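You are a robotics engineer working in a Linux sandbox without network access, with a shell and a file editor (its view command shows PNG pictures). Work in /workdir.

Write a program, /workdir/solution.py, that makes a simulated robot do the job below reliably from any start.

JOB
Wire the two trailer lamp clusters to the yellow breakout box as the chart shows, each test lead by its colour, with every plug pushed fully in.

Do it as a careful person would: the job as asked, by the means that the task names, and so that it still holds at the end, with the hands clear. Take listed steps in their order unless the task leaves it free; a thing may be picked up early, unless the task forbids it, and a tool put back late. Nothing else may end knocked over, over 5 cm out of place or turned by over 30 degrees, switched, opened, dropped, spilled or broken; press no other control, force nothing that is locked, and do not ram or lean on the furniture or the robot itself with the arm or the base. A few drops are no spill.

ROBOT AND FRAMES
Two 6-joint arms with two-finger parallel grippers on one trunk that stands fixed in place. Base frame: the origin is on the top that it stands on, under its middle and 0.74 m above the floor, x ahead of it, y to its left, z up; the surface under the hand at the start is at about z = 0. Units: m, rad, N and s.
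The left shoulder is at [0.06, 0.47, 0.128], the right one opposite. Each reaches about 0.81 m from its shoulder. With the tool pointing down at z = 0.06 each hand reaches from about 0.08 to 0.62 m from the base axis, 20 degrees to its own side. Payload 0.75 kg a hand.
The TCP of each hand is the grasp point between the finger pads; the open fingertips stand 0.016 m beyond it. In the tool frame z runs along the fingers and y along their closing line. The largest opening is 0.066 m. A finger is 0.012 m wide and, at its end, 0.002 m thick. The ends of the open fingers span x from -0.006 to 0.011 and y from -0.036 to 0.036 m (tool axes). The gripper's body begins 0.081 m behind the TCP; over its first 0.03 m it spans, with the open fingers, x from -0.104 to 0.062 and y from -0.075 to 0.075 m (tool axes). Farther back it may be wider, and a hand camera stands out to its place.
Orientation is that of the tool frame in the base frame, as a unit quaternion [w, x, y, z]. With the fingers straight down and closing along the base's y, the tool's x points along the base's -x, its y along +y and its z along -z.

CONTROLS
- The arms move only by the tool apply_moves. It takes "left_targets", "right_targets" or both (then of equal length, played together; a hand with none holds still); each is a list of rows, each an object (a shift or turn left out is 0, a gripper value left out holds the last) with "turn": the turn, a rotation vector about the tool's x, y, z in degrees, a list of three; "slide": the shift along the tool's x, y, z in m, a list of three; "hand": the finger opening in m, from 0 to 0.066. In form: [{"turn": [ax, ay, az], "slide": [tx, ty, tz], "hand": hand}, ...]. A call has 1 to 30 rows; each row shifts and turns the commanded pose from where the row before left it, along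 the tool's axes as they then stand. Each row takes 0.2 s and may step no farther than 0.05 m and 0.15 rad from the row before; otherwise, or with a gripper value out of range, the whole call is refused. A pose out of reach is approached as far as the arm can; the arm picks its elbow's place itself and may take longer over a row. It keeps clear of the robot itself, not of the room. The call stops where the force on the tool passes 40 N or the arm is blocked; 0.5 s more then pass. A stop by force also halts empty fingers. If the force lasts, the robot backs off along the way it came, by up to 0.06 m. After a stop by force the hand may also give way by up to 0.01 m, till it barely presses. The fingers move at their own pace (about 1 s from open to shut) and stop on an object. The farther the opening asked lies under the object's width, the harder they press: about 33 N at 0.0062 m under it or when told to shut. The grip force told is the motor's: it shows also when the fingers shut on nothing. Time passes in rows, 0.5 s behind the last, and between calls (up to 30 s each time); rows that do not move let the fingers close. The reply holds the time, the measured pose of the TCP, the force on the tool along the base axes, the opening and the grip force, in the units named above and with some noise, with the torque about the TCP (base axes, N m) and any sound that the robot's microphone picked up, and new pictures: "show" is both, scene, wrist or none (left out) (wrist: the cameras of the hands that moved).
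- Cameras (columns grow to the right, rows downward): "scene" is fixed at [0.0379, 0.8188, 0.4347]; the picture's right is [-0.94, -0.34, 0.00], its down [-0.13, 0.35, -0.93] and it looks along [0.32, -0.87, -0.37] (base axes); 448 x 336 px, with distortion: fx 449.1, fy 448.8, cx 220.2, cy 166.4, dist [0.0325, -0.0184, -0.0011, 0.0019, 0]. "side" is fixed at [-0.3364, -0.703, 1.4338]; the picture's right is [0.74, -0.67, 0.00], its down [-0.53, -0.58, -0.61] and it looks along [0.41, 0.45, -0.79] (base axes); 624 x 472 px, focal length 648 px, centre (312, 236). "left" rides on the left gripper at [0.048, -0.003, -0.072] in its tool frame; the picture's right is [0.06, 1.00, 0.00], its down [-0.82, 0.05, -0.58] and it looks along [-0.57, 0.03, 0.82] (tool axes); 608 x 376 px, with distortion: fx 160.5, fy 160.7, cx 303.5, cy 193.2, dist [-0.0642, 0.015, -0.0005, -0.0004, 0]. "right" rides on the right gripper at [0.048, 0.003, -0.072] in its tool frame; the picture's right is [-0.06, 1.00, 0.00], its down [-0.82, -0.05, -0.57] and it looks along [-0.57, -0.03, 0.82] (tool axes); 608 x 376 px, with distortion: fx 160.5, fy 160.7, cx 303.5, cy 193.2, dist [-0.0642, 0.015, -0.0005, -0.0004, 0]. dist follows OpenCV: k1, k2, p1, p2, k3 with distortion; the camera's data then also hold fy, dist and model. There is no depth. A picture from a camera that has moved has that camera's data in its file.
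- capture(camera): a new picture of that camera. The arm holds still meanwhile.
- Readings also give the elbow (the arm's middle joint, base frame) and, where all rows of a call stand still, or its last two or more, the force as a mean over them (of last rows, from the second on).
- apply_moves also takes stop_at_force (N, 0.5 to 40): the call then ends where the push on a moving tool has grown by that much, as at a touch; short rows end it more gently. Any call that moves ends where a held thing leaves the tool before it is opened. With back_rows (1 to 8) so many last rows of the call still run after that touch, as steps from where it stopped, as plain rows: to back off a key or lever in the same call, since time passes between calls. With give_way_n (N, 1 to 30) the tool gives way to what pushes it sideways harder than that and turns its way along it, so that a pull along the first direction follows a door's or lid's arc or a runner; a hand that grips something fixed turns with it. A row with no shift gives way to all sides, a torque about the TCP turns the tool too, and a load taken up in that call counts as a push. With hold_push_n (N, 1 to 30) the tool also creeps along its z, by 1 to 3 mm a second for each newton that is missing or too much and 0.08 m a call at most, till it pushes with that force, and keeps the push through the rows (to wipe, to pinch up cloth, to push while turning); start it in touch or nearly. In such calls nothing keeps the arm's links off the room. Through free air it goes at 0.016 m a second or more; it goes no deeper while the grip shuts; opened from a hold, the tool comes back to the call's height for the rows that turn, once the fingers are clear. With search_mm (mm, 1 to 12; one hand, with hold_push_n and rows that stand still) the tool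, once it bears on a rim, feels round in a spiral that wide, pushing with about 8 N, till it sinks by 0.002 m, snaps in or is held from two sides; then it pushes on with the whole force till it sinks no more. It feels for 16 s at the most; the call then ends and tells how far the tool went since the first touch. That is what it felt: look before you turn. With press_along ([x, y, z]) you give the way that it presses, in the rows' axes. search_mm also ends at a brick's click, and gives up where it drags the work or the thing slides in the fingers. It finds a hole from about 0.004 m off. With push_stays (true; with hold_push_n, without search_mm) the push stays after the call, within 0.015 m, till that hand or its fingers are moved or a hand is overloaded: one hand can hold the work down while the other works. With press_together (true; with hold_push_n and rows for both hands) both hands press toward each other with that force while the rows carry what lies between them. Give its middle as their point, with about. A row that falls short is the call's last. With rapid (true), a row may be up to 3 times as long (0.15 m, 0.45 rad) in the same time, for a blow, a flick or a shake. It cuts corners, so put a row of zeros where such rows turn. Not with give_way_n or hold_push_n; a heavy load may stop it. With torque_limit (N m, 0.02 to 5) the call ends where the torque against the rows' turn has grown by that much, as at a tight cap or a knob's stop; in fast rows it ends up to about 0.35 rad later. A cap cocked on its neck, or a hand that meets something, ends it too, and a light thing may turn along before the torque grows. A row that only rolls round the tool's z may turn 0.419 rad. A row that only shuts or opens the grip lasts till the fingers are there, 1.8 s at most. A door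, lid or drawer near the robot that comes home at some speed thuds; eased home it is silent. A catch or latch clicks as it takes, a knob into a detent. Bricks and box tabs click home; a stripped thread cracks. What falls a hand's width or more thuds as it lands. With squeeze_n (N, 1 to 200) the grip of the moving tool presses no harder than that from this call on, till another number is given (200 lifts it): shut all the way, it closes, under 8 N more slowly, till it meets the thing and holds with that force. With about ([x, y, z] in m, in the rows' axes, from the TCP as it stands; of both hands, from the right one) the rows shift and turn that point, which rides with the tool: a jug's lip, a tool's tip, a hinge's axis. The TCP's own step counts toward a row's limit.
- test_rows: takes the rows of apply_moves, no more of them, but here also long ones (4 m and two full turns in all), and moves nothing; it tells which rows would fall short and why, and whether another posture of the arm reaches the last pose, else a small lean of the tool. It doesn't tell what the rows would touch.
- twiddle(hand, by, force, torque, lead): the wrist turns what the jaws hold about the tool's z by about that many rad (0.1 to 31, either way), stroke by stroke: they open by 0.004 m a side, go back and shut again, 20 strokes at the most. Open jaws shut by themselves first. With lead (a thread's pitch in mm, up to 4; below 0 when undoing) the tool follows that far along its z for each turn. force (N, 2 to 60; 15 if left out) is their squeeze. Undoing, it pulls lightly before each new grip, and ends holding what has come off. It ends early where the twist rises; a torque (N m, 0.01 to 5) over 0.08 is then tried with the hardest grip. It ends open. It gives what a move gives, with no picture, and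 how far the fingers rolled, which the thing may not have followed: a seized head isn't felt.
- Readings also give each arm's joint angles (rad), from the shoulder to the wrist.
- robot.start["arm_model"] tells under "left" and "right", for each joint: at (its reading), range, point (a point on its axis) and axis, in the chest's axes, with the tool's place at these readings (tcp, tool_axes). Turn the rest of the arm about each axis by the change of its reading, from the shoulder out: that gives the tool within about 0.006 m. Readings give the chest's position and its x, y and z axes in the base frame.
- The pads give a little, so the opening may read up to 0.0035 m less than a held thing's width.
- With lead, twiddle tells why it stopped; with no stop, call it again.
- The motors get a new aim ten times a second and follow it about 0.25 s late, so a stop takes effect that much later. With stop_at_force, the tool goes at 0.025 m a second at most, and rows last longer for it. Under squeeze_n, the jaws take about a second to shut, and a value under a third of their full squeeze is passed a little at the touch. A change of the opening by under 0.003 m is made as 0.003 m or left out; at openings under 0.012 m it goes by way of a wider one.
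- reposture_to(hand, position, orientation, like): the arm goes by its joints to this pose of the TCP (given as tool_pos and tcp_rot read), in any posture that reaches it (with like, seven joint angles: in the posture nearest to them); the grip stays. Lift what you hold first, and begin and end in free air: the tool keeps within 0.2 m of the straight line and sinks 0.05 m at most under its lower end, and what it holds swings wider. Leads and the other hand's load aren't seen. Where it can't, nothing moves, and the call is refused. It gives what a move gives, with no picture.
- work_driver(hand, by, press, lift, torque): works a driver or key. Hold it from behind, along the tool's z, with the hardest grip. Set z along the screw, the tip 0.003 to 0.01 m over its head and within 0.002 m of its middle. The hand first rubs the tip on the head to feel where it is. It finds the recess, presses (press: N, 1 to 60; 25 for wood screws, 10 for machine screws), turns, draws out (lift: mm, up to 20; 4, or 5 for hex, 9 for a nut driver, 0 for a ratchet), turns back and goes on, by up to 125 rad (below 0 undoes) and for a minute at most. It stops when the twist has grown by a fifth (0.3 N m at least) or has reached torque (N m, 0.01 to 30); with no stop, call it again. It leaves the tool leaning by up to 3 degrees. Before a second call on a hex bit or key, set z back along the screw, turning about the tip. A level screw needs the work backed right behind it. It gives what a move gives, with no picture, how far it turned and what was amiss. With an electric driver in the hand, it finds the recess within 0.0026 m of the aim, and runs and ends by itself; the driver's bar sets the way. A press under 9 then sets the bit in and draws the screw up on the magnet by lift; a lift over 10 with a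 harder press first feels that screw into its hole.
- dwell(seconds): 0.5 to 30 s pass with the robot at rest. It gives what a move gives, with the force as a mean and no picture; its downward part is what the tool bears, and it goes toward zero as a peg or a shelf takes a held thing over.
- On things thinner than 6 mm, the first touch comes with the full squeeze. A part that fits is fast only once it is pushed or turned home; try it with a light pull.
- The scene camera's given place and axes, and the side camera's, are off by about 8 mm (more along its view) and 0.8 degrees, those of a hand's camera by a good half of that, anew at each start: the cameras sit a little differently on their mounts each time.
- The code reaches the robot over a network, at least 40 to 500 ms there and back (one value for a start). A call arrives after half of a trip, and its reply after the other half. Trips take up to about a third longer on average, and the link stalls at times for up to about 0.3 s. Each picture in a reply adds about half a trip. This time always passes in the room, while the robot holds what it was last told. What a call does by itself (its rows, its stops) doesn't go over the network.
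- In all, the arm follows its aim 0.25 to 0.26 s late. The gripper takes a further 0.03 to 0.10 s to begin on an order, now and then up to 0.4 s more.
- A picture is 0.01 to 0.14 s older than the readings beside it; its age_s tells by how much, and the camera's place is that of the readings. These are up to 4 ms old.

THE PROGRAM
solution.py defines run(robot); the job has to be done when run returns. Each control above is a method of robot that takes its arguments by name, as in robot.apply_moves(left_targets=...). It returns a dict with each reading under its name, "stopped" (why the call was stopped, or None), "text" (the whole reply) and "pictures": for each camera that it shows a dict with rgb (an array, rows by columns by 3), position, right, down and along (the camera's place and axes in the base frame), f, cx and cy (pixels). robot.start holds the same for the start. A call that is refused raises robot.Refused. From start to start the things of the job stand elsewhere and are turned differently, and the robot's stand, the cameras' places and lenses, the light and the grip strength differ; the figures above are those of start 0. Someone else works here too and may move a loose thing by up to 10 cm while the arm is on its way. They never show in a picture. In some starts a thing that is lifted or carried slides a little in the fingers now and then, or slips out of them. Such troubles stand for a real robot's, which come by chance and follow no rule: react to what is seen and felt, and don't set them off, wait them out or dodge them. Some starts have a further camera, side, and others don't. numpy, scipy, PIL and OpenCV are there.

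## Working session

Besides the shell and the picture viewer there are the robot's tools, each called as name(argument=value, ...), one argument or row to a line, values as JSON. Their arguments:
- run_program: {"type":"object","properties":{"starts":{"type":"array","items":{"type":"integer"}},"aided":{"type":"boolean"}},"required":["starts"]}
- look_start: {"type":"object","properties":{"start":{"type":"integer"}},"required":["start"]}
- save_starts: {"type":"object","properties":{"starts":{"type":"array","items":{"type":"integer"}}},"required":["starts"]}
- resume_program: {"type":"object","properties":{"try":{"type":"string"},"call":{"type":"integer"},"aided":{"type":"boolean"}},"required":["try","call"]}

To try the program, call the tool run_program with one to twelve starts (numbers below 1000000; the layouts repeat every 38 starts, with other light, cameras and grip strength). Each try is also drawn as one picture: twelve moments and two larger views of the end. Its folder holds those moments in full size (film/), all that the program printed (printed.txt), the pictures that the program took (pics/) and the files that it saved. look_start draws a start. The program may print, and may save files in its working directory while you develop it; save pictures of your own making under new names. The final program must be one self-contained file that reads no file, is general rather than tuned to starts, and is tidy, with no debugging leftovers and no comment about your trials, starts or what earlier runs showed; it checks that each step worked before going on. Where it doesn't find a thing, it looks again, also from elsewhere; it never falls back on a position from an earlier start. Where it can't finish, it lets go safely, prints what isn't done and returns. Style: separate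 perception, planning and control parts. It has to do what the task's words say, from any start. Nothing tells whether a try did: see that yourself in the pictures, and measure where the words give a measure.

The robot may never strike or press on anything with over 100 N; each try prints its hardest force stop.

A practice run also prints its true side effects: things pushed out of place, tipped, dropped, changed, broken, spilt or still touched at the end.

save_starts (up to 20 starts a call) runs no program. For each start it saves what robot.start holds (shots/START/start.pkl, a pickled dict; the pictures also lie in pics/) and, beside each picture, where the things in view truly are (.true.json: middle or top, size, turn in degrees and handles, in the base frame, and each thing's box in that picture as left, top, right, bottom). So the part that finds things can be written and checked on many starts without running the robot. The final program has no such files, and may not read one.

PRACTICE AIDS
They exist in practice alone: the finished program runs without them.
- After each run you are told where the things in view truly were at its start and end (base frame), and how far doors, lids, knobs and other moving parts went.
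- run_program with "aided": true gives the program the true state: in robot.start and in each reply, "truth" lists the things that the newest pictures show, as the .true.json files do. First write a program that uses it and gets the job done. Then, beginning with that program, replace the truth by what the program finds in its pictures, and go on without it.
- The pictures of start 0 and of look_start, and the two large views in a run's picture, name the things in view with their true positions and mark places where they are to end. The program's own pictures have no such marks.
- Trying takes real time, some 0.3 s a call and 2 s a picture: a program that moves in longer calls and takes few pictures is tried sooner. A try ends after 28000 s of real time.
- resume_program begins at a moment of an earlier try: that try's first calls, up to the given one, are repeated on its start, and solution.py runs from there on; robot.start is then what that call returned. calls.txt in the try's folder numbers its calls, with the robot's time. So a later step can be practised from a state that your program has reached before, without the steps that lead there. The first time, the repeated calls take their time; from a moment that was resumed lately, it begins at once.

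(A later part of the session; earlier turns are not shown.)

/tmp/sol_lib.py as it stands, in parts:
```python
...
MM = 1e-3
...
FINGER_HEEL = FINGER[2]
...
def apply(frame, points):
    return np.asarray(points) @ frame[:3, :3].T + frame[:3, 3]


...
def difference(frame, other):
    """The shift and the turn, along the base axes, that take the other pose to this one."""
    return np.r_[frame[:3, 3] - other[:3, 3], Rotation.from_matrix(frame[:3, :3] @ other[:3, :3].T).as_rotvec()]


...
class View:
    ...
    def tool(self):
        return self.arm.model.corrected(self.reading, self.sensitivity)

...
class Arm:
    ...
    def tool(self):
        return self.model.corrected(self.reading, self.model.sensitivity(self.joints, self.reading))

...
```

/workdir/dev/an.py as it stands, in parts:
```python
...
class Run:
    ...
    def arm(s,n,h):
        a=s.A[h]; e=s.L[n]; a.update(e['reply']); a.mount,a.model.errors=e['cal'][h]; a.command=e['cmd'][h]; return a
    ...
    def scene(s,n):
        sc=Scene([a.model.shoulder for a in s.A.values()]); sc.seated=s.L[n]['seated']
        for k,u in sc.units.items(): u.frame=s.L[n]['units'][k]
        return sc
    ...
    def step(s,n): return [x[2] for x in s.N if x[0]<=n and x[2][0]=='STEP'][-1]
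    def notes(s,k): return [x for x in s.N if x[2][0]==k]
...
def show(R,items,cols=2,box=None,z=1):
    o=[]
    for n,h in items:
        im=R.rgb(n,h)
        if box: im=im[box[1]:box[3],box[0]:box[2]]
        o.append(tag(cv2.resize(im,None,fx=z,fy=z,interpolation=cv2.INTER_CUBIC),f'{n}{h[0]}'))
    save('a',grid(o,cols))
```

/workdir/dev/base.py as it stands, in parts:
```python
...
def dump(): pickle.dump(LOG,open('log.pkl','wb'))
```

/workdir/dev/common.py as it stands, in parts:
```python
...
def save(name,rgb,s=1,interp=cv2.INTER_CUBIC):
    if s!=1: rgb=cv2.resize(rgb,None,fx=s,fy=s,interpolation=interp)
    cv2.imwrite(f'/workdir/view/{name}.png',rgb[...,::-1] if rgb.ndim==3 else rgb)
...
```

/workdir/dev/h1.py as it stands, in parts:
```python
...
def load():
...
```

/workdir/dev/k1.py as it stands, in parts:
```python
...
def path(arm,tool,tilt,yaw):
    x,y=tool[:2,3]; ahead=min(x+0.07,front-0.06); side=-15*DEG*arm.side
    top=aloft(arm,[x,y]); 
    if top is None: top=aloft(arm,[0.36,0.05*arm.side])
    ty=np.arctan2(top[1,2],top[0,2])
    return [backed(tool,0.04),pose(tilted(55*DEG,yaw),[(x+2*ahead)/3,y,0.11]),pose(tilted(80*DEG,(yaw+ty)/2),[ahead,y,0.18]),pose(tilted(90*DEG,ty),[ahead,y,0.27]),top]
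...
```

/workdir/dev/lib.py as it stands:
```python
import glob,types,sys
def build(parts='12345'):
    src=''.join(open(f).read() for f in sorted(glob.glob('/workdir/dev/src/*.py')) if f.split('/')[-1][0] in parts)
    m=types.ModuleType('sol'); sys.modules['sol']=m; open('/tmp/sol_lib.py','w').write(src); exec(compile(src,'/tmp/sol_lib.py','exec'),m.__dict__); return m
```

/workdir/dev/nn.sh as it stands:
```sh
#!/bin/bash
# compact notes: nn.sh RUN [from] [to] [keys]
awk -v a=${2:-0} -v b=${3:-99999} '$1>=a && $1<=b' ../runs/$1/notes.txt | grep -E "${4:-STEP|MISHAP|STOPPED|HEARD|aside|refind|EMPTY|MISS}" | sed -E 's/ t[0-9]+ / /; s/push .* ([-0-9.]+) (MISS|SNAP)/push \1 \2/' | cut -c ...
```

```bash
cd /workdir/dev; cat > b31.py <<'E'
from an import *
import glob
# first strokes of each push, and the lead along the way during the aim
rows=[]
for name in sorted(os.path.basename(p) for a in sys.argv[1:] for p in glob.glob(f'/workdir/runs/{a}*')):
    try: R=Run(name)
    except Exception: continue
    for n,t,w in R.N:
        if w[0]=='STEP': st=w
        if w[0]=='near': nn=n
        if w[0]=='aim': na=n
        if w[0]=='push':
            U=R.scene(na).units[st[3][0]].frame; way=U[:3,0]
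            leads=[]
            for k in range(nn+1,na+2):
                a=R.arm(k,st[2]); d=difference(a.command,a.reading); tip=a.reading[:3,:3]@np.array([-0.01,0,0.035])
                leads.append((d[:3]+np.cross(d[3:],tip))@way/MM)
            tr=w[1].split(); ds=[float(tr[0])]+[float(x.split(':')[1]) for x in tr[1:]]
            rows.append((name,n,w[-1],np.array(leads)-leads[1],ds,float(w[-2])))
import pickle as P; P.dump(rows,open('/tmp/b31.pkl','wb'))
for r in rows:
    if r[2]=='MISS': print(r[0][-7:],r[1],r[3],r[4][:6],r[5])
ok=[r for r in rows if r[2]=='SNAP']
for i in range(5):
    v=[r[4][i] for r in ok if len(r[4])>i]; print(i,len(v),np.percentile(v,[0,2,10,50,90,100]))
for i in range(2,6):
    v=[r[4][i]-r[4][1] for r in ok if len(r[4])>i]; print('gain',i,len(v),np.percentile(v,[0,2,10,50,90,100]))
print('lead before last',np.percentile([r[3][-2] for r in ok],[0,2,10,50,90,98,100]),'last',np.percentile([r[3][-1] for r in ok],[0,2,10,50,90,98,100]))
E
python b31.py 037 038 039 040
```

```text
start13 248 [ 0.6  0.  -0.2 -2.  -2.5 -2.2 -0.5] [-0.7, 1.2, 1.0, 1.0] 1.0
start13 392 [-1.5  0.   0.4 -0.3 -1.3 -1.3 -0.6] [0.4, 1.1, 1.0, 1.0] 1.0
start13 499 [-0.3  0.  -0.9 -0.7 -1.5 -2.1 -0.7] [-0.4, -0.6, -0.3, -0.6] -0.6
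start13 699 [-0.8  0.  -0.1  5.2] [-4.2, -1.8, -0.5, -0.2] -0.2
start13 723 [0.1 0.  0.3 0.3 0.5 4.2] [-2.6, -1.6, -0.3, 0.4] 0.4
start13 748 [-1.7  0.  -1.  -1.2 -1.1 -0.2  4.2] [-3.3, -3.1, -0.9, -0.2] -0.2
start13 770 [-0.5  0.  -0.4  4.4] [-3.8, -3.8, -3.8, -3.7] -3.7
start13 822 [ 0.2  0.  -0.2  0.1  0.   0.7] [0.4, 1.5, 1.5, 1.8] 1.8
start15 803 [-0.2  0.  -0.1 -0.3 -0.4 -0.8  0.2] [-0.2, 1.0, 1.0, 0.9] 0.9
start17 790 [-1.   0.  -0.8 -1.2 -1.9 -2.2 -1. ] [-0.2, 2.4, 2.2, 2.4] 2.4
start19 76 [0.4 0.  0.4 0.8 0.3 0.2 0.4] [0.9, 1.4, 1.4, 1.5] 1.5
start19 101 [0.6 0.  0.5 0.6 0.7 0.4 1. ] [0.4, 0.5, 0.3, 0.3] 0.3
start19 126 [-0.1  0.  -0.7 -0.8 -0.8 -0.1  0.2] [0.8, 1.5, 0.8, 0.5] 0.5
start19 151 [-0.6  0.   0.5 -0.5 -0.8 -1.1  0.1] [-0.2, -0.2, -0.0, -0.0] -0.0
start19 302 [ 0.9  0.   0.2  0.8  0.1  0.1 -0.7] [1.8, 2.2, 3.1, 4.2, 4.2, 4.7] 4.7
_start3 142 [-0.6  0.  -0.6 -0.3  1. ] [-0.4, 0.4, 1.5, 1.8] 1.8
_start3 167 [-1.4  0.  -1.8 -2.7 -3.  -3.3 -0.1] [-2.2, -0.3, 0.6, 0.7] 0.7
_start3 189 [-1.6  0.  -1.2  1.6] [-1.9, -1.3, -0.6, -0.2] -0.2
_start3 213 [-0.6  0.   0.1  0.1  4.7] [-3.5, -3.6, -3.5, -3.7] -3.7
_start3 341 [0.4 0.  1.3 1.2 0.9 0.6 1.6] [-0.2, 0.6, 2.5, 2.8] 2.8
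_start3 696 [ 0.   0.  -0.8 -0.8 -1.1] [1.1, 1.3, 0.7, 0.6] 0.6
start16 202 [-0.5  0.  -0.6  1.4] [-0.9, 0.3, 1.2, 1.9] 1.9
start16 223 [0.3 0.  0.3 1.5] [-0.2, 0.7, 1.8, 2.3] 2.3
start16 244 [-0.6  0.   0.2  2.3] [-1.0, 0.8, 2.4, 2.9] 2.9
start16 265 [0.5 0.  0.5 0.2 1.6] [-0.4, 1.4, 2.4, 2.8] 2.8
start16 285 [0.2 0.  0.2 4.9] [-3.6, -3.7, 0.9, 1.6] 1.6
start16 334 [1.  0.  0.  0.9 2.  3.4 7.2] [-2.8, -2.3, -0.9, -0.8] -0.8
start16 356 [-0.3  0.  -0.8  1.8] [-1.6, -1.0, -0.1, 0.8] 0.8
start16 377 [-0.6  0.  -0.4  4.6] [-3.8, -3.8, -3.7, -3.8] -3.8
start16 398 [0.3 0.  0.2 3.6] [-2.4, -1.4, -0.4, -0.4] -0.4
start16 419 [-0.5  0.  -0.1  4.7] [-3.7, -3.8, -3.8, -3.9] -3.9
start16 488 [ -6.    0.    9.2  11.2  -3.  -11.8 -11.7] [1.0, 4.1, 6.9, 10.6, 10.9, 11.1] 14.9
start16 541 [0.6 0.  0.7 3.4] [-1.7, -1.7, -2.0, -1.8] -1.8
start16 566 [1.2 0.  1.2 0.8 0.8 0.3 2.4] [-1.1, -1.2, -1.1, -1.2] -1.2
start16 589 [ 0.7  0.   0.  -0.3  1.8] [-1.1, -1.4, -1.1, -1.4] -1.4
start16 614 [-0.5  0.  -0.8 -0.8 -1.1 -1.8  0.8] [-1.6, -1.6, -1.7, -1.6] -1.6
start16 640 [-0.7  0.   0.2  0.8] [0.4, 2.0, 3.4, 4.0, 4.2, 4.7] 4.7
start16 838 [-1.1  0.   0.2  4.3] [-3.1, -3.1, -3.1, -3.3] -3.3
start16 889 [-0.5  0.  -0.9 -1.4 -1.4 -1.4 -1.8] [1.4, 1.5, 1.4, 1.4] 1.4
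start18 146 [ 0.6  0.  -0.5 -0.7 -1.  -1.1  0.3] [-0.4, 0.8, 0.9, 0.7] 0.7
start18 170 [ 0.   0.  -0.4  0.2  0.3] [0.7, 0.8, 1.0, 0.8] 0.8
start18 521 [-1.4  0.  -0.7 -1.1 -0.8 -0.2 -0.4] [1.1, 1.5, 1.1, 1.8] 1.8
start23 257 [0.1 0.  0.6 0.3 0.5 0.8] [0.8, 1.5, 1.7, 1.5] 1.5
start23 920 [-0.7  0.  -0.  -0.  -0.5 -0.7 -1. ] [1.3, 2.5, 2.1, 2.6] 2.6
start24 614 [ 0.1  0.  -0.7  0.4] [-0.1, -0.3, -0.0, -0.3] -0.3
start29 564 [ 0.   0.  -0.1  0.3 -0.5 -0.4  0.3] [0.4, 2.8, 2.4, 2.5] 2.5
start29 589 [ 1.1  0.  -0.2 -0.8 -1.3 -1.5 -1.6] [1.2, 2.4, 2.3, 2.4] 2.4
start31 426 [-0.2  0.  -0.1  2.8] [-1.9, -2.0, -2.1, -2.1] -2.1
start31 448 [0.7 0.  0.3 0.4 5.6] [-4.1, -3.9, -3.9, -3.9] -3.9
start31 519 [-1.2  0.  -1.  -1.1 -1.3 -1.8 -1.2] [0.4, 0.9, 0.9, 0.8] 0.8
start31 544 [-0.9  0.  -0.1 -0.5 -1.2 -2.  -1.7] [0.7, 0.7, 0.7, 0.9] 0.9
start31 567 [-0.   0.  -0.1  0.4 -0. ] [1.4, 1.4, 1.6, 1.4] 1.4
start31 590 [-0.3  0.  -0.2  0.   0.4  0.8] [0.6, 1.1, 1.3, 1.7] 1.7
start31 642 [-1.   0.  -0.2 -1.1 -1.4 -1.8 -0.7] [-0.1, -0.1, -0.2, -0.2] -0.2
start35 123 [-0.8  0.   0.  -0.9 -1.3 -0.9  2.6] [-2.4, -2.4, -2.3, -2.4] -2.4
start35 145 [0.5 0.  0.1 3.5] [-2.4, -2.2, -2.4, -2.1] -2.1
start35 167 [-1.3  0.  -1.1  2.1] [-2.2, -2.2, -2.4, -2.4] -2.4
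start35 190 [-0.2  0.   0.7  0.5  3.7] [-2.2, -2.2, -2.5, -2.5] -2.5
start35 215 [0.1 0.  1.2 0.8 0.3 0.6 4.5] [-2.9, -3.0, -3.1, -2.9] -2.9
start35 303 [-0.9  0.   0.7  1.6  1.3  4.2] [-1.9, -1.9, -1.9, -2.1] -2.1
start35 329 [-0.2  0.  -0.2 -0.6 -1.2 -1.1  1.7] [-1.8, -1.7, -1.5, -1.8] -1.8
start35 354 [-0.5  0.   0.2  0.  -1.2  1.8] [-2.0, -2.0, -2.1, -2.3] -2.3
start35 379 [-0.1  0.   0.3  1.1  2.4  4.5 10.1] [-4.6, -4.5, -4.6, -4.8] -4.8
start35 404 [-0.1  0.   0.4  0.3  0.4  1.   5.4] [-3.3, -3.5, -3.3, 0.5] 0.5
start35 626 [-0.8  0.  -0.5 -0.7  2.3] [-2.0, -1.9, -2.0, -1.9] -1.9
start35 651 [0.5 0.  1.3 0.8 0.2 0.  3.6] [-2.6, -2.1, -2.3, -2.5] -2.5
start35 673 [-0.3  0.   0.5  2.9] [-1.4, -1.5, -1.3, -1.3] -1.3
start35 695 [0.3 0.  0.6 2.7] [-1.0, -1.0, -0.9, -1.1] -1.1
start35 718 [-0.2  0.  -0.7 -0.1  2.9] [-2.1, -2.1, -2.2, -1.9] -1.9
start35 779 [0.1 0.  0.5 0.4 0.5 1.3 5.7] [-3.4, -3.3, -3.6, -3.3] -3.3
start35 801 [-0.3  0.  -0.6  3.5] [-3.1, -2.9, -3.0, -3.1] -3.1
start35 824 [0.7 0.  1.4 1.3 6.1] [-3.8, -3.7, -3.8, -3.5] -3.5
start35 848 [0.1 0.  0.3 0.1 4.5] [-3.3, -3.3, -3.2, -3.2] -3.2
start35 946 [-0.1  0.  -0.2 -1.  -1. ] [0.9, 1.7, 3.7, 4.5, 4.9, 5.0] 5.0
start36 188 [-0.6  0.   0.9  2.5  4.7  7.7 14.5] [-5.6, -5.6, -3.9, 4.2, 22.4, 23.5] 31.6
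start36 290 [-1.1  0.  -0.1 -0.4 -0.3 -0.3  1. ] [-0.3, 1.4, 1.8, 1.7] 1.7
start36 312 [-0.3  0.  -0.2 -0.3  0.2] [0.6, 1.4, 1.6, 1.6] 1.6
start36 336 [ 0.1  0.  -0.2  0.2 -0.7 -1.  -0.2] [0.2, 1.2, 1.4, 1.4] 1.4
start36 359 [-1.2  0.  -0.2  0.2 -0.5 -0.5 -0.4] [0.9, 1.4, 1.3, 1.7] 1.7
start36 929 [-0.7  0.  -0.9  3. ] [-2.8, -2.1, 0.2, 1.6] 1.6
start36 952 [-0.8  0.  -0.3  5.5] [-4.7, -4.2, 1.6, 2.1] 2.1
start36 978 [ 0.2  0.   0.6  2.   4.1  7.  13.7] [-5.6, -5.5, -5.6, -3.4] -3.4
start36 1001 [0.5 0.  0.1 5.6] [-4.3, -1.5, 0.2, 0.4] 0.4
start36 1103 [-0.6  0.  -0.9 -1.9 -2.3 -2.1  0.5] [-1.5, 1.0, 1.2, 0.9] 0.9
start36 1482 [ 1.6  0.  -0.2 -0.2] [1.1, 7.5, 7.6, 7.7, 7.5, 7.6] 7.6
start36 1507 [-1.6  0.  -1.4 -2.  -2.4 -2.9 -2.2] [0.3, 2.7, 2.9, 2.8] 2.8
start36 1539 [ 0.9  0.   0.5  1.   0.2 -0.5] [1.8, 7.8, 7.8, 7.9, 8.0, 7.7] 8.0
start36 1607 [ 1.4  0.   0.4 -0.2 -0.3 -0.6  1.1] [-0.6, 0.8, 1.1, 0.2] 0.2
start36 1632 [ 0.4  0.   0.7  0.1 -0.8 -1.3 -0.1] [-0.2, 0.1, -0.1, -0.0] -0.0
start37 76 [-0.6  0.   0.1 -0.5 -0.4 -1.  -0.2] [0.2, 0.6, 1.5, 1.6] 1.6
start16 273 [-1.8  0.  -0.8 -1.5 -1.6 -1.4 -0.8] [0.4, 1.3, 1.2, 1.2] 1.2
start16 420 [-0.9  0.  -0.9 -1.1 -0.8 -2.  -0.8] [-0.2, 1.2, 2.1, 2.4] 2.4
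start16 557 [ 0.3  0.   0.4 -0.5 -1.2 -0.3  0.2] [0.5, 0.7, 0.9, 0.7] 0.7
_start3 481 [ 0.5  0.   0.2 -1.   0.3] [-0.4, 1.4, 1.0, 1.8] 1.8
start45 199 [ 0.2  0.   0.5 -0.6 -1.  -1.3 -0.9] [0.5, 1.6, 1.9, 2.1] 2.1
start45 222 [-0.   0.   0.1 -0.3 -1.1] [1.7, 1.9, 2.3, 3.3, 2.4] 2.4
start45 381 [-0.8  0.  -0.2 -0.6  1. ] [-0.5, 1.6, 1.8, 1.9] 1.9
start45 404 [ 0.3  0.   1.2 -0.1 -0.8 -1.3 -0.1] [-0.1, 2.5, 1.7, 2.1] 2.1
start45 847 [ 0.9  0.   1.3  0.6  0.4 -0.3 -0.4] [1.4, 1.7, 1.6, 1.5] 1.5
start48 305 [ 0.1  0.  -0.1 -0.2 -0.8 -0.9  0.3] [-0.2, -0.0, -0.1, 0.0] 0.0
start58 503 [-0.5  0.  -0.4 -1.2 -1.3 -0.5] [0.2, 0.5, 0.4, 0.7] 0.7
start52 202 [-0.9  0.   0.1  0.7  2.   3.9  9.5] [-4.6, -4.7, -4.6, -4.7] -4.7
start52 224 [-0.7  0.   0.6  6.7] [-5.0, -5.0, -4.9, -5.0] -5.0
start52 249 [-0.2  0.   1.   2.9  5.3  8.4 15.1] [-5.7, -5.5, -4.0, -4.1] -4.1
start52 274 [-0.9  0.   0.   0.8  2.3  4.5 10.4] [-4.9, -5.0, -4.8, -4.7] -4.7
start52 298 [-0.4  0.  -0.6 -0.6  2.3] [-1.9, 0.1, 2.5, 2.5] 2.5
start52 464 [-0.1  0.   1.9  4.8  8.3 12.4 20. ] [-6.6, -3.4, 24.5, 44.3] 44.3
start52 639 [-0.4  0.  -0.3 -0.2 -0.5 -1.8 -0. ] [-0.7, -0.0, 0.1, -0.1] -0.1
start52 729 [1.1 0.  2.1 8.5] [-5.4, -5.4, -3.2, -0.7] -0.7
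0 347 [-3.  -2.3 -0.9  0.6  1.5  2.6]
1 347 [-2.9 -2.  -0.2  2.7  4.5  8.8]
2 347 [ 0.2  1.9  3.5  6.4  8.8 14.5]
3 346 [ 3.4  3.8  5.   8.2 10.4 15.9]
4 334 [ 4.2  4.9  6.1  9.  11.2 16.8]
gain 2 347 [-0.8  0.5  1.4  3.7  6.1  9.1]
gain 3 346 [ 0.6  1.7  3.1  5.4  8.2 13.4]
gain 4 334 [ 1.5  2.5  4.1  6.3  8.8 13.6]
gain 5 321 [ 1.7  3.6  4.9  7.   9.6 12.1]
lead before last [-3.4 -2.  -1.  -0.   0.8  1.3  2. ] last [-2.7 -1.1 -0.5  0.4  1.7  3.4  5.4]
```

```bash
cd /workdir/dev; cat > b32.py <<'E'
from an import *
import glob
# picks: heel height after rise 6 and rise 0, force, outcome; posture
rows=[]
for name in sorted(os.path.basename(p) for a in sys.argv[1:] for p in glob.glob(f'/workdir/runs/{a}*')):
    try: R=Run(name)
    except Exception: continue
    for i,(n,t,w) in enumerate(R.N):
        if w[0]=='STEP': st=w
        if w[0]=='down':
            g=R.N[i+1][2]; g=g[1] if g[0]=='grip' else -1
            z=[apply(R.arm(k,st[2]).tool,FINGER_HEEL)[2]/MM for k in (n-3,n-1,n)]
            z0=z[2]-w[2][2]
            F=[np.linalg.norm(R.arm(k,st[2]).force) for k in (n-1,n,n+1)]
            a=R.arm(n,st[2])
            hold=[x[2][2] for x in R.N[i+1:i+9] if x[2][0]=='hold' and R.step(x[0]) is st and x[2][2] is not None]
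            rows.append((int(name[:3]),int(name.split('start')[1]),n,z[0]-z0-14,z[1]-z0-6,z[2]-z0,*F,g,w[1],st[6][0],*a.tool[:2,3],a.side,*a.joints,*(hold[0][:2] if hold else (np.nan,np.nan))))
r=np.array(rows); np.save('/tmp/b32.npy',r)
ok=(r[:,9]>10)&(r[:,9]<13.3)
for c,nm in ((3,'r14'),(4,'r6'),(5,'r0'),(6,'F6'),(7,'F0'),(8,'Fend')): print(nm,np.percentile(r[ok,c],[0,2,10,50,90,98,100]),np.percentile(r[~ok,c],[0,10,50,90,100]))
print(ok.sum(),len(r))
for q in r[(r[:,4]>1.8)|(r[:,5]>2)]: print(q[:3].astype(int),q[3:12])
E
python b32.py 037 038 039 040
```

```text
r14 [-3.5 -2.2 -1.2 -0.2  0.9  2.4  9.4] [-1.9 -0.8 -0.1  1.6  5.4]
r6 [-6.9 -2.2 -1.   0.4  2.3  4.1  6. ] [-3.5 -0.6  0.7  2.5  5.9]
r0 [-2.1 -1.6 -0.8  0.1  1.4  3.6 10.2] [-2.5 -0.5  0.5  4.8 11.6]
F6 [ 2.8  4.2  5.   9.  19.2 25.5 29.9] [ 3.3  4.7  6.8 10.7 25.7]
F0 [ 1.8  4.2  4.9  9.7 20.  26.7 28.3] [ 4.2  5.2  8.7 21.5 36.9]
Fend [ 0.3  1.6  3.   8.1 16.9 25.  29.3] [ 1.1  2.1  5.2 12.2 25.9]
418 490
[37 12 94] [-0.9  2.  -0.2  9.9 11.   6.4  1.7 32.  30. ]
[ 37  12 312] [-0.3  1.9  0.7  6.7  4.8  3.7 11.9  0.  30. ]
[ 37  12 633] [ 0.6  3.  -1.3  4.6  4.9  7.3 11.9  0.  30. ]
[ 37  12 676] [ 0.3  2.3  1.5  5.6  4.7  1.9 11.9  0.  30. ]
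[ 37  12 774] [-0.1  3.3 -0.3  5.   4.8  4.1 11.9  0.  30. ]
[37 13 96] [ 0.5  0.4  2.  17.4 14.5 15.3 11.9  0.  30. ]
[ 37  13 294] [-0.5  2.3  0.7  5.6  4.3  1.6 11.9  0.  30. ]
[ 37  13 947] [ 0.5  2.4 -0.4  4.8  4.7  4.9 11.9  0.  30. ]
[37 15 54] [-0.2  5.3 10.8 25.7 24.3 25.9  0.   0.  38. ]
[ 37  15 144] [ 1.1 -1.5  2.8 13.4 14.6 13.9 12.   0.  30. ]
[ 37  15 176] [-0.   1.8 -1.  15.4 17.6 10.2 12.   0.  30. ]
[ 37  15 698] [ 1.4 -0.1  2.1 24.3 26.3 29.3 11.8  0.  30. ]
[ 37  15 776] [-1.   2.1  1.8  5.8  5.4  0.3 12.   0.  30. ]
[ 37  15 847] [-0.5  2.5 -0.4  5.8  6.1  4.2 15.6  0.  15. ]
[ 37  15 870] [-0.1  2.3  7.5  9.8 23.7  7.6  0.   0.  30. ]
[ 37  15 885] [ 0.5  2.3  2.3  4.7  9.3  3.8 12.   0.   0. ]
[ 37  17 237] [ 0.5  2.9 -1.7 19.9 20.7 22.8 12.   0.  30. ]
[ 37  17 701] [-0.9  1.8  1.6  5.1  5.7  1.6 12.   0.  30. ]
[ 37  19 518] [-1.1  2.9  2.4  5.8  6.   3.6 11.8  0.  30. ]
[ 37  19 709] [-0.1  2.8  0.9  5.2  4.4  2.5 11.8  0.  30. ]
[ 37   3 118] [-0.2  4.2 -0.3 13.9  8.4  8.5 11.8  0.  30. ]
[ 37   3 456] [-0.3  1.9  1.6  7.3  3.8  2.9 11.8  0.  30. ]
[ 37   3 598] [-0.9  2.8  2.   5.9  5.5  7.7 12.   0.  30. ]
[ 37   3 873] [ 0.5 -0.7  4.2 27.5 26.2 27.4 11.7  0.  38. ]
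[ 37   3 898] [ 0.   1.3  2.8 13.1 11.2 12.1 11.8  0.  30. ]
[ 38  16 100] [ 1.4 -0.2  2.1 10.  13.1 10.1 11.9  0.  30. ]
[ 38  16 443] [-0.2  4.   9.3 13.9 28.2  4.8 11.8  0.  30. ]
[ 38  16 863] [ 0.9  2.4  0.2  5.5  4.9  2.1 11.9  0.  30. ]
[ 38  18 353] [-0.   4.4 -1.5  5.2  9.8 19.2 11.8  0.  30. ]
[ 38  18 425] [ 0.4  2.1  0.3  4.7  5.3  3.3 11.8  0.  30. ]
[ 38  23 407] [ 0.9  5.9 -0.2 10.2 12.  11.8  2.2  0.  30. ]
[ 38  23 449] [ 2.9  2.4  1.7  5.3  6.6  3.6 16.9  0.  15. ]
[ 38  23 540] [-0.3  0.2  2.5 16.6 17.7 18.8 12.   0.  30. ]
[ 38  23 661] [-0.5  4.4 10.2  6.8 17.8 14.6 11.8  0.  30. ]
[ 38  23 894] [ 0.3  3.7 -0.1  4.8  7.3  5.6 12.   0.  30. ]
[38 24 24] [-0.7  2.4 -0.3  4.8  5.2  3.8 11.8  0.  30. ]
[ 38  24 802] [ 1.8  1.9  0.9  5.1  5.5  0.7 11.9  0.  30. ]
[ 38  29 262] [ 1.5  2.7  0.9  5.7  6.   3.1 11.9  0.  30. ]
[ 38  29 337] [-0.2  3.   2.   6.   5.8  3.5 11.9  0.  30. ]
[ 38  29 462] [-0.8  3.   2.9 13.  23.6  9.6 11.9  0.  30. ]
[ 38  29 766] [ 0.6  2.1  0.7  7.1  4.2 16.9 11.9  0.  30. ]
[ 38  29 877] [-0.7  3.8  0.5  4.9 13.4 17.1 11.9  0.  30. ]
[ 38  30 338] [ 2.5  4.  -0.4  7.6  7.5  8.1 11.9  0.  30. ]
[38 31 24] [-0.9  2.4  0.1  5.6  5.2  3.4 12.   0.  30. ]
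[ 38  31 378] [ 0.1  4.5  0.7  6.7  5.5  6.7 12.   0.  30. ]
[38 35 24] [ 0.6  3.1 -1.2 23.1 21.7 23.1 11.9  0.  38. ]
[38 35 98] [ 0.7  0.7  2.   5.8  5.4  1.8 11.9  0.  30. ]
[  38   35 1059] [-1.7  2.2  0.1  5.8  5.5  5.6 11.9  0.  30. ]
[  38   35 1517] [-0.9  2.   1.5  6.   5.7  6.7  1.8 26.  30. ]
[ 38  36 122] [-0.2  1.1  2.6  8.9  7.9  2.8  0.   0.  30. ]
[ 38  36 137] [ 0.7  1.9  0.1  4.5  6.2  4.  12.2  0.  30. ]
[ 38  36 248] [-0.3  3.7  9.4 15.6 20.9  7.1  0.   0.  15. ]
[ 38  36 390] [ 2.7 -0.1  5.4 22.   1.8  7.3 11.7  0.  38. ]
[ 38  36 430] [-0.3 -1.3  2.2  7.  16.6 10.9 11.8  0.  15. ]
[ 38  36 520] [-0.9  1.9 -0.1  8.1  8.7  6.7 11.8  0.  30. ]
[ 38  36 703] [ 0.6 -1.1  3.1  6.2  4.3  4.2 11.8  0.  30. ]
[  38   36 1152] [ 0.2  5.   0.3  5.   5.2  5.4 11.8  0.  30. ]
[  38   36 1278] [-1.9  1.9  3.7 14.  16.4  8.4 11.8  0.  30. ]
[  38   36 1303] [ 1.1  2.1  5.2  5.1 12.2 10.5 11.8  0.  45. ]
[  38   36 1333] [ 3.2  1.1  2.9 14.4  9.9  1.9 16.8  0.  38. ]
[  38   36 1352] [ 0.4  3.9 -2.5  8.5  6.3  9.  16.9  0.  38. ]
[ 38  37 186] [ 0.1  2.   1.2  5.   4.7  2.5 11.9  0.  30. ]
[39 16 93] [ 1.5  0.6  2.3  6.7 14.4 11.4 11.9  0.  30. ]
[ 39  16 461] [ 0.5  2.2  2.3  8.4  4.7  6.4 11.9  0.  30. ]
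[39  3 24] [ 1.   2.9 -0.1 25.2 27.3 20.2 11.8  0.  38. ]
[ 39   3 265] [-0.4  2.1  2.1  6.7  5.7  1.8 11.8  0.  30. ]
[ 39  31 457] [ 0.2  1.7  2.4  4.1  6.9  2.4 12.   0.  30. ]
[ 39  31 706] [-2.2  2.8 -1.   5.8  7.8  4.6 12.   0.  30. ]
[39 35 26] [ 1.   2.5 -1.  22.1 21.9 21.4 11.9  0.  38. ]
[ 39  35 290] [ 0.1  4.7  0.7  5.3  5.9  5.4 11.9  0.  30. ]
[ 39  35 533] [ 0.3  3.7 -0.   4.9  5.3  4.8 11.9  0.  30. ]
[ 39  35 721] [-0.6  3.4  0.7 14.  13.6 10.2 11.9  0.  30. ]
[ 39  36 122] [ 0.   4.6 -0.7  5.8  5.4  2.9 11.8  0.  30. ]
[ 39  36 405] [ 0.9 -1.9  3.8 13.6  3.6 23.5 11.7  0.  38. ]
[ 39  36 572] [-0.4  1.9  4.  25.6 20.9  6.8 11.8  0.  30. ]
[ 39  36 592] [ 0.8  6.   3.3  8.1  5.7  3.3 11.8  0.  30. ]
[ 39  36 632] [-0.6  3.4  1.2  4.5  5.5  3.2  4.6 26.  30. ]
[ 39  40 214] [-0.   2.   0.2  7.5  9.4  4.4 11.8  0.  30. ]
[ 39  40 276] [ 0.5  5.4 -0.8  6.  18.1  6.3 12.   0.  30. ]
[ 39  40 793] [ 2.4  3.2  0.1  5.5  5.2 11.2 11.8  0.  30. ]
[ 39  45 497] [-0.   2.8  0.7  8.8 24.2 19.9 11.7  0.  30. ]
[ 39  45 821] [ 1.2  2.1  0.3  5.4  6.9 14.1 11.7  0.  30. ]
[ 39  48 342] [-1.   3.2 -0.8  5.1  5.3  3.9 11.9  0.  30. ]
[ 39  48 546] [-0.2  3.2  0.8  5.   5.3  3.2 11.9  0.  30. ]
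[ 39  58 110] [ 0.9 -1.4  2.4 24.9 25.6 26.1 11.8  0.  38. ]
[ 39  64 288] [-0.7  3.5  1.   5.1  5.4  3.2 11.8  0.  30. ]
[ 40  52 150] [ 0.2  1.9  0.  13.7  9.4 14.8 11.9  0.  38. ]
[ 40  52 614] [-1.5  3.6  0.4  4.9  4.3  6.4 11.9  0.  30. ]
[  40   52 1001] [ 5.4  0.7  2.7  5.2  9.9  4.9  0.   0.  38. ]
[  40   52 1033] [-0.7  0.4  6.1  9.8 17.   9.4  0.   0.  30. ]
[  40   52 1048] [ 1.3  2.5  6.4 15.  10.7  2.8 11.9  0.  30. ]
[  40   52 1143] [ 0.1  4.8 11.6 16.5 17.5  4.9  0.   0.  30. ]
[  40   52 1158] [-0.8  3.   1.   4.9  5.5  5.2 11.9  0.  15. ]
[  40   52 1229] [-0.8  0.4  4.8  6.4 11.8  9.6  0.   0.  38. ]
[  40   52 1311] [ 0.5  1.   5.6  5.1 36.9  1.1  0.   0.  15. ]
[  40   52 1350] [-0.6 -0.2  4.8  8.  25.7  2.1  0.   0.  38. ]
[  40   52 1444] [-0.3  0.2  4.4  7.8 21.6  2.1  0.   0.  38. ]
[  40   52 1500] [-0.1  0.7  3.5  4.4 16.2  1.9  0.   0.  38. ]
[  40   52 1565] [ 0.2  0.9  4.5  4.4 24.4  2.9  0.   0.  38. ]
[  40   52 1622] [-0.8  1.1  5.2  7.4 22.4  1.4  0.   0.  38. ]
[  40   52 1897] [-0.8  2.9 -0.1  5.5  5.1  3.4  1.4 26.  30. ]
```

```bash
cd /workdir/dev; cat > b33.py <<'E'
import numpy as np
np.set_printoptions(precision=2,suppress=True,linewidth=200)
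r=np.load('/tmp/b32.npy'); r=r[(r[:,10]==0)]
ok=(r[:,9]>10)&(r[:,9]<13.3)
d=np.hypot(r[:,12]-0.06,r[:,13]-0.47*r[:,14])
for tilt in (30,38,15):
  for lo,hi in ((0,.24),(.24,.28),(.28,.32),(.32,.4),(.4,.5),(.5,.6),(.6,.9)):
    s=(abs(r[:,11]-tilt)<1)&(d>=lo)&(d<hi)
    if s.sum()==0: continue
    s2=s&(r[:,0]>=39)&~np.isnan(r[:,21])
    print(tilt,lo,hi,s.sum(),'starts',len(set(r[s,1])),'ok %.2f'%ok[s].mean(),'not52 %d %.2f'%((s&(r[:,1]!=52)).sum(),ok[s&(r[:,1]!=52)].mean()),'hold',s2.sum(),np.mean(r[s2,21:23],0),np.std(r[s2,21:23],0),'j',np.median(r[s,15:21]*[1,1,1,1,1,1],0))
for q in r[(d<0.32)&(r[:,1]!=52)]: print(q[:3].astype(int),'g',q[9].round(1),'tilt',q[11].round(),q[12:15],q[15:21],q[21:])
E
python b33.py 2>/dev/null
```

```text
30 0 0.24 1 starts 1 ok 1.00 not52 1 1.00 hold 1 [-0.34  1.29] [0. 0.] j [ 0.95 -0.07  2.56 -0.65  0.8   2.23]
30 0.24 0.28 6 starts 4 ok 0.83 not52 3 1.00 hold 0 [nan nan] [nan nan] j [ 1.09 -0.05  2.51 -0.71  0.76  2.01]
30 0.28 0.32 11 starts 10 ok 0.91 not52 10 0.90 hold 4 [1.06 0.07] [0.59 1.02] j [ 0.79 -0.    2.47 -0.83  0.67  1.76]
30 0.32 0.4 62 starts 22 ok 0.94 not52 61 0.93 hold 17 [-0.41 -0.48] [1.14 0.75] j [ 0.87  0.16  2.23 -0.73  0.55  1.48]
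30 0.4 0.5 150 starts 23 ok 0.97 not52 141 0.98 hold 53 [-0.46 -0.51] [1.2  0.93] j [ 1.01  0.33  1.96 -0.6   0.6   1.28]
30 0.5 0.6 118 starts 23 ok 0.98 not52 113 1.00 hold 45 [-0.27 -0.45] [1.49 1.18] j [ 1.15  0.66  1.37 -0.52  1.    1.4 ]
30 0.6 0.9 25 starts 16 ok 0.92 not52 25 0.92 hold 8 [-0.83 -0.81] [1.89 1.59] j [ 1.23  0.97  0.78 -0.46  1.17  1.13]
38 0 0.24 9 starts 1 ok 0.44 not52 0 nan hold 3 [ 6.49 -1.38] [0.44 1.56] j [ 1.2  -0.32  2.86 -1.24  0.48  2.  ]
38 0.24 0.28 11 starts 1 ok 0.27 not52 0 nan hold 2 [ 5.13 -2.1 ] [1.47 1.91] j [ 1.28 -0.17  2.71 -1.24  0.52  2.02]
38 0.28 0.32 5 starts 1 ok 0.00 not52 0 nan hold 0 [nan nan] [nan nan] j [ 1.27 -0.12  2.66 -1.32  0.42  1.97]
38 0.32 0.4 7 starts 6 ok 0.71 not52 6 0.67 hold 3 [ 1.18 -0.67] [2.01 0.25] j [ 1.1   0.17  2.3  -1.13  0.64  1.94]
38 0.4 0.5 14 starts 4 ok 0.29 not52 8 0.50 hold 1 [-0.07 -0.1 ] [0. 0.] j [ 1.13  0.47  1.77 -0.74  0.87  1.86]
38 0.5 0.6 6 starts 4 ok 0.83 not52 4 1.00 hold 1 [ 3.75 -2.64] [0. 0.] j [ 1.15  0.61  1.51 -0.63  0.82  1.45]
38 0.6 0.9 25 starts 13 ok 0.96 not52 25 0.96 hold 11 [ 1.72 -0.83] [1.89 1.97] j [ 1.21  1.03  0.71 -0.52  0.92  0.95]
15 0.24 0.28 2 starts 1 ok 0.50 not52 0 nan hold 0 [nan nan] [nan nan] j [ 0.77 -0.21  2.58 -0.    0.52  0.08]
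15 0.28 0.32 3 starts 1 ok 1.00 not52 0 nan hold 0 [nan nan] [nan nan] j [ 0.91 -0.07  2.44 -0.04  0.53  0.2 ]
15 0.32 0.4 4 starts 4 ok 0.25 not52 3 0.33 hold 0 [nan nan] [nan nan] j [ 0.91  0.11  2.22 -0.26  0.68  1.06]
15 0.4 0.5 7 starts 5 ok 0.43 not52 7 0.43 hold 0 [nan nan] [nan nan] j [ 0.91  0.28  1.96 -0.16  0.76  1.  ]
15 0.5 0.6 1 starts 1 ok 1.00 not52 0 nan hold 0 [nan nan] [nan nan] j [ 1.03  0.61  1.4   0.22  0.96 -0.79]
[ 37  17 394] g 12.0 tilt 30.0 [0.35 0.39 1.  ] [ 0.53 -0.07  2.54 -0.93  0.53  1.67] [6.57 0.47]
[ 37   3 393] g 11.8 tilt 30.0 [0.29 0.25 1.  ] [ 0.93  0.4   1.84 -0.27  1.32  2.75] [-2.03  1.81]
[ 38  16 671] g 16.9 tilt 30.0 [0.28 0.24 1.  ] [ 1.12  0.07  2.38 -0.89  0.67  1.88] [nan nan]
[ 38  18 760] g 11.8 tilt 30.0 [0.37 0.4  1.  ] [ 0.39 -0.03  2.51 -0.83  0.39  1.45] [-0.53 -1.35]
[ 38  18 836] g 11.8 tilt 30.0 [0.32 0.39 1.  ] [ 0.65  0.02  2.45 -0.66  0.79  2.04] [0.08 1.14]
[ 38  29 211] g 11.9 tilt 30.0 [0.25 0.3  1.  ] [ 1.1  -0.12  2.61 -0.82  0.68  1.99] [1.39 0.33]
[ 38  30 632] g 11.9 tilt 30.0 [0.27 0.32 1.  ] [ 1.    0.06  2.38 -0.62  0.94  2.25] [-0.91  0.72]
[ 38  31 152] g 12.0 tilt 30.0 [0.35 0.33 1.  ] [ 0.76  0.05  2.39 -0.82  0.67  1.76] [2.27 0.56]
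[ 38  35 894] g 11.9 tilt 30.0 [0.34 0.33 1.  ] [ 0.65 -0.07  2.54 -0.88  0.34  1.28] [ 1.36 -1.07]
[ 39  35 172] g 11.9 tilt 30.0 [0.34 0.33 1.  ] [ 0.64 -0.08  2.55 -0.86  0.32  1.23] [ 0.66 -1.69]
[ 39  40 467] g 11.8 tilt 30.0 [0.26 0.36 1.  ] [ 0.95 -0.07  2.56 -0.65  0.8   2.23] [-0.34  1.29]
[ 39  40 530] g 11.8 tilt 30.0 [0.34 0.32 1.  ] [ 0.79  0.17  2.23 -0.61  0.87  2.15] [0.42 0.49]
[ 39  45 333] g 11.7 tilt 30.0 [0.3 0.3 1. ] [ 0.89 -0.    2.47 -0.71  0.73  1.89] [1.94 0.79]
[ 39  58 278] g 12.0 tilt 30.0 [0.3 0.3 1. ] [ 0.9  -0.05  2.53 -0.94  0.54  1.71] [1.24 0.7 ]
```

```bash
cd /workdir/dev; ./nn.sh 039_start36 0 9999 "STEP|MISHAP|plugs|hover|grip" 170 | tail -42; sed -n 1,75p src/3_units.py
```

```text
585 hover (0.815,(1,0),2)
594 grip 11.8
624 plugs 2 ((blu,44,6,-84,0.775),(gre,39,2,-2,0.69),(gre,38,-2,6,0.64))
624 STEP green right (right,TURN) (0.39,0.0215) -2 (30,0,0) (-0,24) 1.19 0.0533 (0.326,0.00774)
625 hover (0.73,(-1.5,-1),-3)
634 grip 4.6
647 MISHAP a cord is caught
649 plugs 2 ((blu,44,6,-85,0.788),(gre,39,-7,-51,0.847),(gre,39,1,6,0.824))
649 STEP green right (right,TURN) (0.389,0.013) 6 (38,0,0) (-0,24) 2.03 0 (0.341,0.00774)
650 hover (0.994,(0.5,-0.5),-1)
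659 grip 11.8
671 MISHAP a cord is caught
673 plugs 2 ((blu,44,6,-85,0.756),(gre,38,-5,-39,0.829),(gre,38,1,6,0.825))
673 STEP green right (right,TURN) (0.385,-0.0505) -39 (30,0,0) (-0,24) 2.68 0.133 (0.341,0.00774)
674 hover (0.887,(-3.5,4.5),1)
683 grip 11.8
697 MISHAP a cord is caught
699 plugs 2 ((blu,44,6,-84,0.735),(gre,39,-5,-34,0.828),(gre,39,5,15,0.805))
699 STEP green right (right,TURN) (0.39,0.047) 15 (38,0,0) (-0,24) 2.03 0 (0.341,0.00774)
700 hover (0.951,(3,3),1)
709 grip 11.8
723 MISHAP a cord is caught
725 plugs 2 ((blu,44,6,-84,0.769),(gre,38,-7,-54,0.842),(gre,39,4,14,0.824))
725 STEP green right (right,TURN) (0.377,-0.0675) -54 (38,0,0) (-0,24) 2.03 0 (0.341,0.00774)
726 hover (0.969,(-0.5,1.5),0)
735 grip 11.7
778 MISHAP the green plug is not held well
780 plugs 2 ((blu,44,6,-85,0.8),(gre,32,-18,156,0.828),(gre,32,-5,72,0.774))
780 STEP green right (box,R) (0.325,-0.047) 72 (30,0,0) (-0,-24) -18.6 0.0679 False
781 hover (0.983,(0.5,0.5),1)
790 grip 11.8
810 MISHAP the green plug is not held well
812 plugs 2 ((blu,44,6,-84,0.762),(gre,28,-2,10,0.822),(gre,33,-15,54,0.82))
812 STEP green left (box,R) (0.28,-0.0235) 10 (30,0,0) (0,24) -20 0 False
813 hover (0.949,(2.5,5),8)
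822 grip 11.8
874 plugs 2 ((blu,44,6,-86,0.743),(gre,33,-14,35,0.795))
874 STEP green right (right,TURN) (0.329,-0.143) 35 (30,0,0) (-0,24) -20 0 False
875 hover (0.968,(1,0),0)
884 grip 11.8
913 plugs 2 ((blu,44,6,-84,0.772))
915 plugs 2 ((blu,44,6,-84,0.718))
# ======================================================================================
# Perception: the box and the lamp clusters
# ======================================================================================

# Width and height of the print on the labels, in mm.
PRINT_SIZE = {"TURN": (27, 7.3), "STOP": (27, 7.5), "TAIL": (26, 9), "FOG": (26, 9), "58L": (22, 9), "L": (6.5, 9),
              "54G": (24, 9), "54": (15, 9), "R": (7.5, 9), "58R": (24, 9), "LEFT LAMPS": (82, 10), "RIGHT LAMPS": (90, 10)}


def on_face(u, z):
    """The point of a unit's frame that lies u mm right of the face's middle and z mm over the bench."""
    u, z = np.broadcast_arrays(u, z)
    return np.stack([0 * u, -u, z], -1) * MM


class Drawing:
    """A picture of a unit's face, drawn in mm."""

    SCALE = 4

    def __init__(self):
        self.image = np.full((150 * self.SCALE, 250 * self.SCALE, 3), (150, 120, 85), np.float32)

    def pixel(self, u, z):
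        return np.stack([np.asarray(u) + 125, 140 - np.asarray(z)], -1) * self.SCALE - 0.5

    def area(self, u, z, width, height):
        left, top = np.round(self.pixel(u - width / 2, z + height / 2) + 0.5).astype(int)
        return self.image[top:top + round(height * self.SCALE), left:left + round(width * self.SCALE)]

    def disc(self, u, z, diameter, colour):
        centre = tuple(np.round(self.pixel(u, z) * 16).astype(int))
        cv2.circle(self.image, centre, int(diameter * self.SCALE * 8), colour, -1, shift=4)

    def text(self, words, u, z, colour):
        ink = np.zeros((120, 70 * len(words)), np.uint8)
        cv2.putText(ink, words, (10, 90), cv2.FONT_HERSHEY_SIMPLEX, 3, 255, 13)
        x, y, width, height = cv2.boundingRect(ink)
        area = self.area(u, z, *PRINT_SIZE[words])
        ink = cv2.resize(ink[y:y + height, x:x + width], area.shape[1::-1], interpolation=cv2.INTER_AREA)
        area += (np.array(colour) - area) * ink[..., None] / 255

    def template(self, us, zs, blur):
        """The drawing at these columns and rows, blurred by so many mm across and up."""
        pixels = self.pixel(*np.meshgrid(us, zs))
        low = np.maximum(pixels.min((0, 1)).astype(int) - 30, 0)
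        high = pixels.max((0, 1)).astype(int) + 30
        part = self.image[low[1]:high[1], low[0]:high[0]]
        return sample(cv2.GaussianBlur(part, (0, 0), blur[0] * self.SCALE, sigmaY=blur[1] * self.SCALE), pixels - low)


class Unit:
    """The breakout box or a lamp cluster: how its face looks, and where it was last seen."""

    def __init__(self, name, labels, caption=None):
        self.name, self.frame = name, None
        self.width, height, pitch, label_width = (145, 126, 46, 32) if caption else (212, 72, 34, 30)
        self.low = np.array([-8 if caption else 0, -self.width / 2, 0]) * MM
        self.high = np.array([100, self.width / 2, height]) * MM
        self.drawing = Drawing()
        self.drawing.area(0, height / 2 + 3, self.width, height - 6)[:] = (25, 22, 20) if caption else (190, 145, 20)
        self.sockets, self.marks = {}, {}
        for index, label in enumerate(labels):
            u = (index - (len(labels) - 1) / 2) * pitch
            self.sockets[label] = on_face(u, SOCKET_HEIGHT / MM)
            self.drawing.area(u, 54, label_width, 13 if caption else 12.5)[:] = (215, 200, 185)
            self.drawing.text(label, u, 54, (25, 22, 20))
            for diameter, colour in ((15, (165, 130, 90)), (9, (45, 38, 30)), (4.4, (10, 10, 10))):
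                self.drawing.disc(u, SOCKET_HEIGHT / MM, diameter, colour)
            self.marks["label", label] = (u, 54, 38 if caption else 33, 18)
            self.marks["ring", label] = (u, SOCKET_HEIGHT / MM, 17, 17)
        if caption:
            self.drawing.text(caption, 0, 14, (190, 180, 170))
            self.marks["caption", "start"], self.marks["caption", "end"] = (-24, 14, 44, 14), (24, 14, 44, 14)
```

```bash
cd /workdir/dev; ./nn.sh 039_start36 380 625 "STEP|MISHAP|plugs|hover|grip|aside|landed" 190; cat > t.py <<'E'
from an import *
R=Run('039_start36')
ns=[n for n,t,w in R.notes('plugs')]
print(ns)
pics=[n for n in range(len(R.L)) if R.L[n].get('pics')]
last=[n for n in pics if n>=913]
print(last)
items=[(n,h) for n in last[:2] for h in R.L[n]['pics']]
show(R,items[:4],2)
E
python t.py
```

```text
397 plugs 2 ((blu,37,-5,14,0.858),(blu,39,-12,12,0.788),(red,41,-17,-37,0.784),(red,38,-21,-37,0.783),(gre,39,-3,-2,0.81),(gre,39,2,-5,0.809))
397 STEP blue left (left,FOG) (0.369,-0.05) 14 (38,0,0) (0,-24) 0.436 0.0199 (0.342,0.078)
398 hover (0.978,(-3.5,-1.5),0)
407 grip 11.7
426 landed (0.256,0.0758,0.339)
470 plugs 6 ((blu,40,7,-122,0.781),(red,40,-7,-72,0.734),(red,36,-0,-114,0.726),(gre,39,-3,-3,0.582),(gre,39,2,-4,0.543))
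470 STEP blue left (box,54G) (0.402,0.0679) -122 (15,20,0) (to,(0.296,0.078)) -14.3 0.119 False
471 hover (0.606,(-27,-49.4),175)
472 MISHAP the blue plug was not where it could be gripped
478 plugs 6 ((blu,40,7,-122,0.797),(red,40,-6,-76,0.739),(red,36,-1,-114,0.712),(gre,39,-3,-4,0.573),(gre,39,2,-1,0.532))
478 STEP blue left (box,54G) (0.402,0.0679) -122 (0,20,0) (to,(0.296,0.078)) -12.4 0.114 False
479 hover (0.661,(-17,-43.9),172)
480 hover None
481 MISHAP the blue plug was not where it could be gripped
487 plugs 6 ((blu,44,7,-86,0.613),(red,36,-1,-133,0.772),(red,40,-6,-75,0.768),(gre,38,-3,-2,0.629),(gre,39,2,-3,0.529))
487 STEP red left (box,54) (0.403,-0.0645) -75 (38,20,0) (0,24) 1.2 0.0209 (0.311,-0.052)
488 hover (0.814,(0.5,-0.5),0)
497 grip 11.8
516 landed (0.225,-0.0557,0.332)
564 plugs 2 ((blu,44,6,-85,0.796),(red,28,-1,-45,0.769),(gre,38,-2,3,0.841),(gre,39,2,-3,0.805))
564 STEP red right (right,STOP) (0.276,-0.01) -45 (30,0,0) (-0,-24) -19.4 0.0313 False
565 hover (0.86,(-1,3),0)
574 grip 11.8
576 aside None
582 MISHAP a cord is caught
584 plugs 2 ((blu,44,6,-84,0.732),(red,26,-1,-54,0.79),(gre,38,-2,6,0.841),(gre,39,2,-4,0.793))
584 STEP red right (right,STOP) (0.265,-0.0125) -54 (30,20,0) (-0,-24) -17 0.0334 False
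585 hover (0.815,(1,0),2)
594 grip 11.8
624 plugs 2 ((blu,44,6,-84,0.775),(gre,39,2,-2,0.69),(gre,38,-2,6,0.64))
624 STEP green right (right,TURN) (0.39,0.0215) -2 (30,0,0) (-0,24) 1.19 0.0533 (0.326,0.00774)
625 hover (0.73,(-1.5,-1),-3)
[16, 83, 114, 160, 226, 277, 348, 397, 470, 478, 487, 564, 584, 624, 649, 673, 699, 725, 780, 812, 874, 913, 915]
[913, 914, 915]
```

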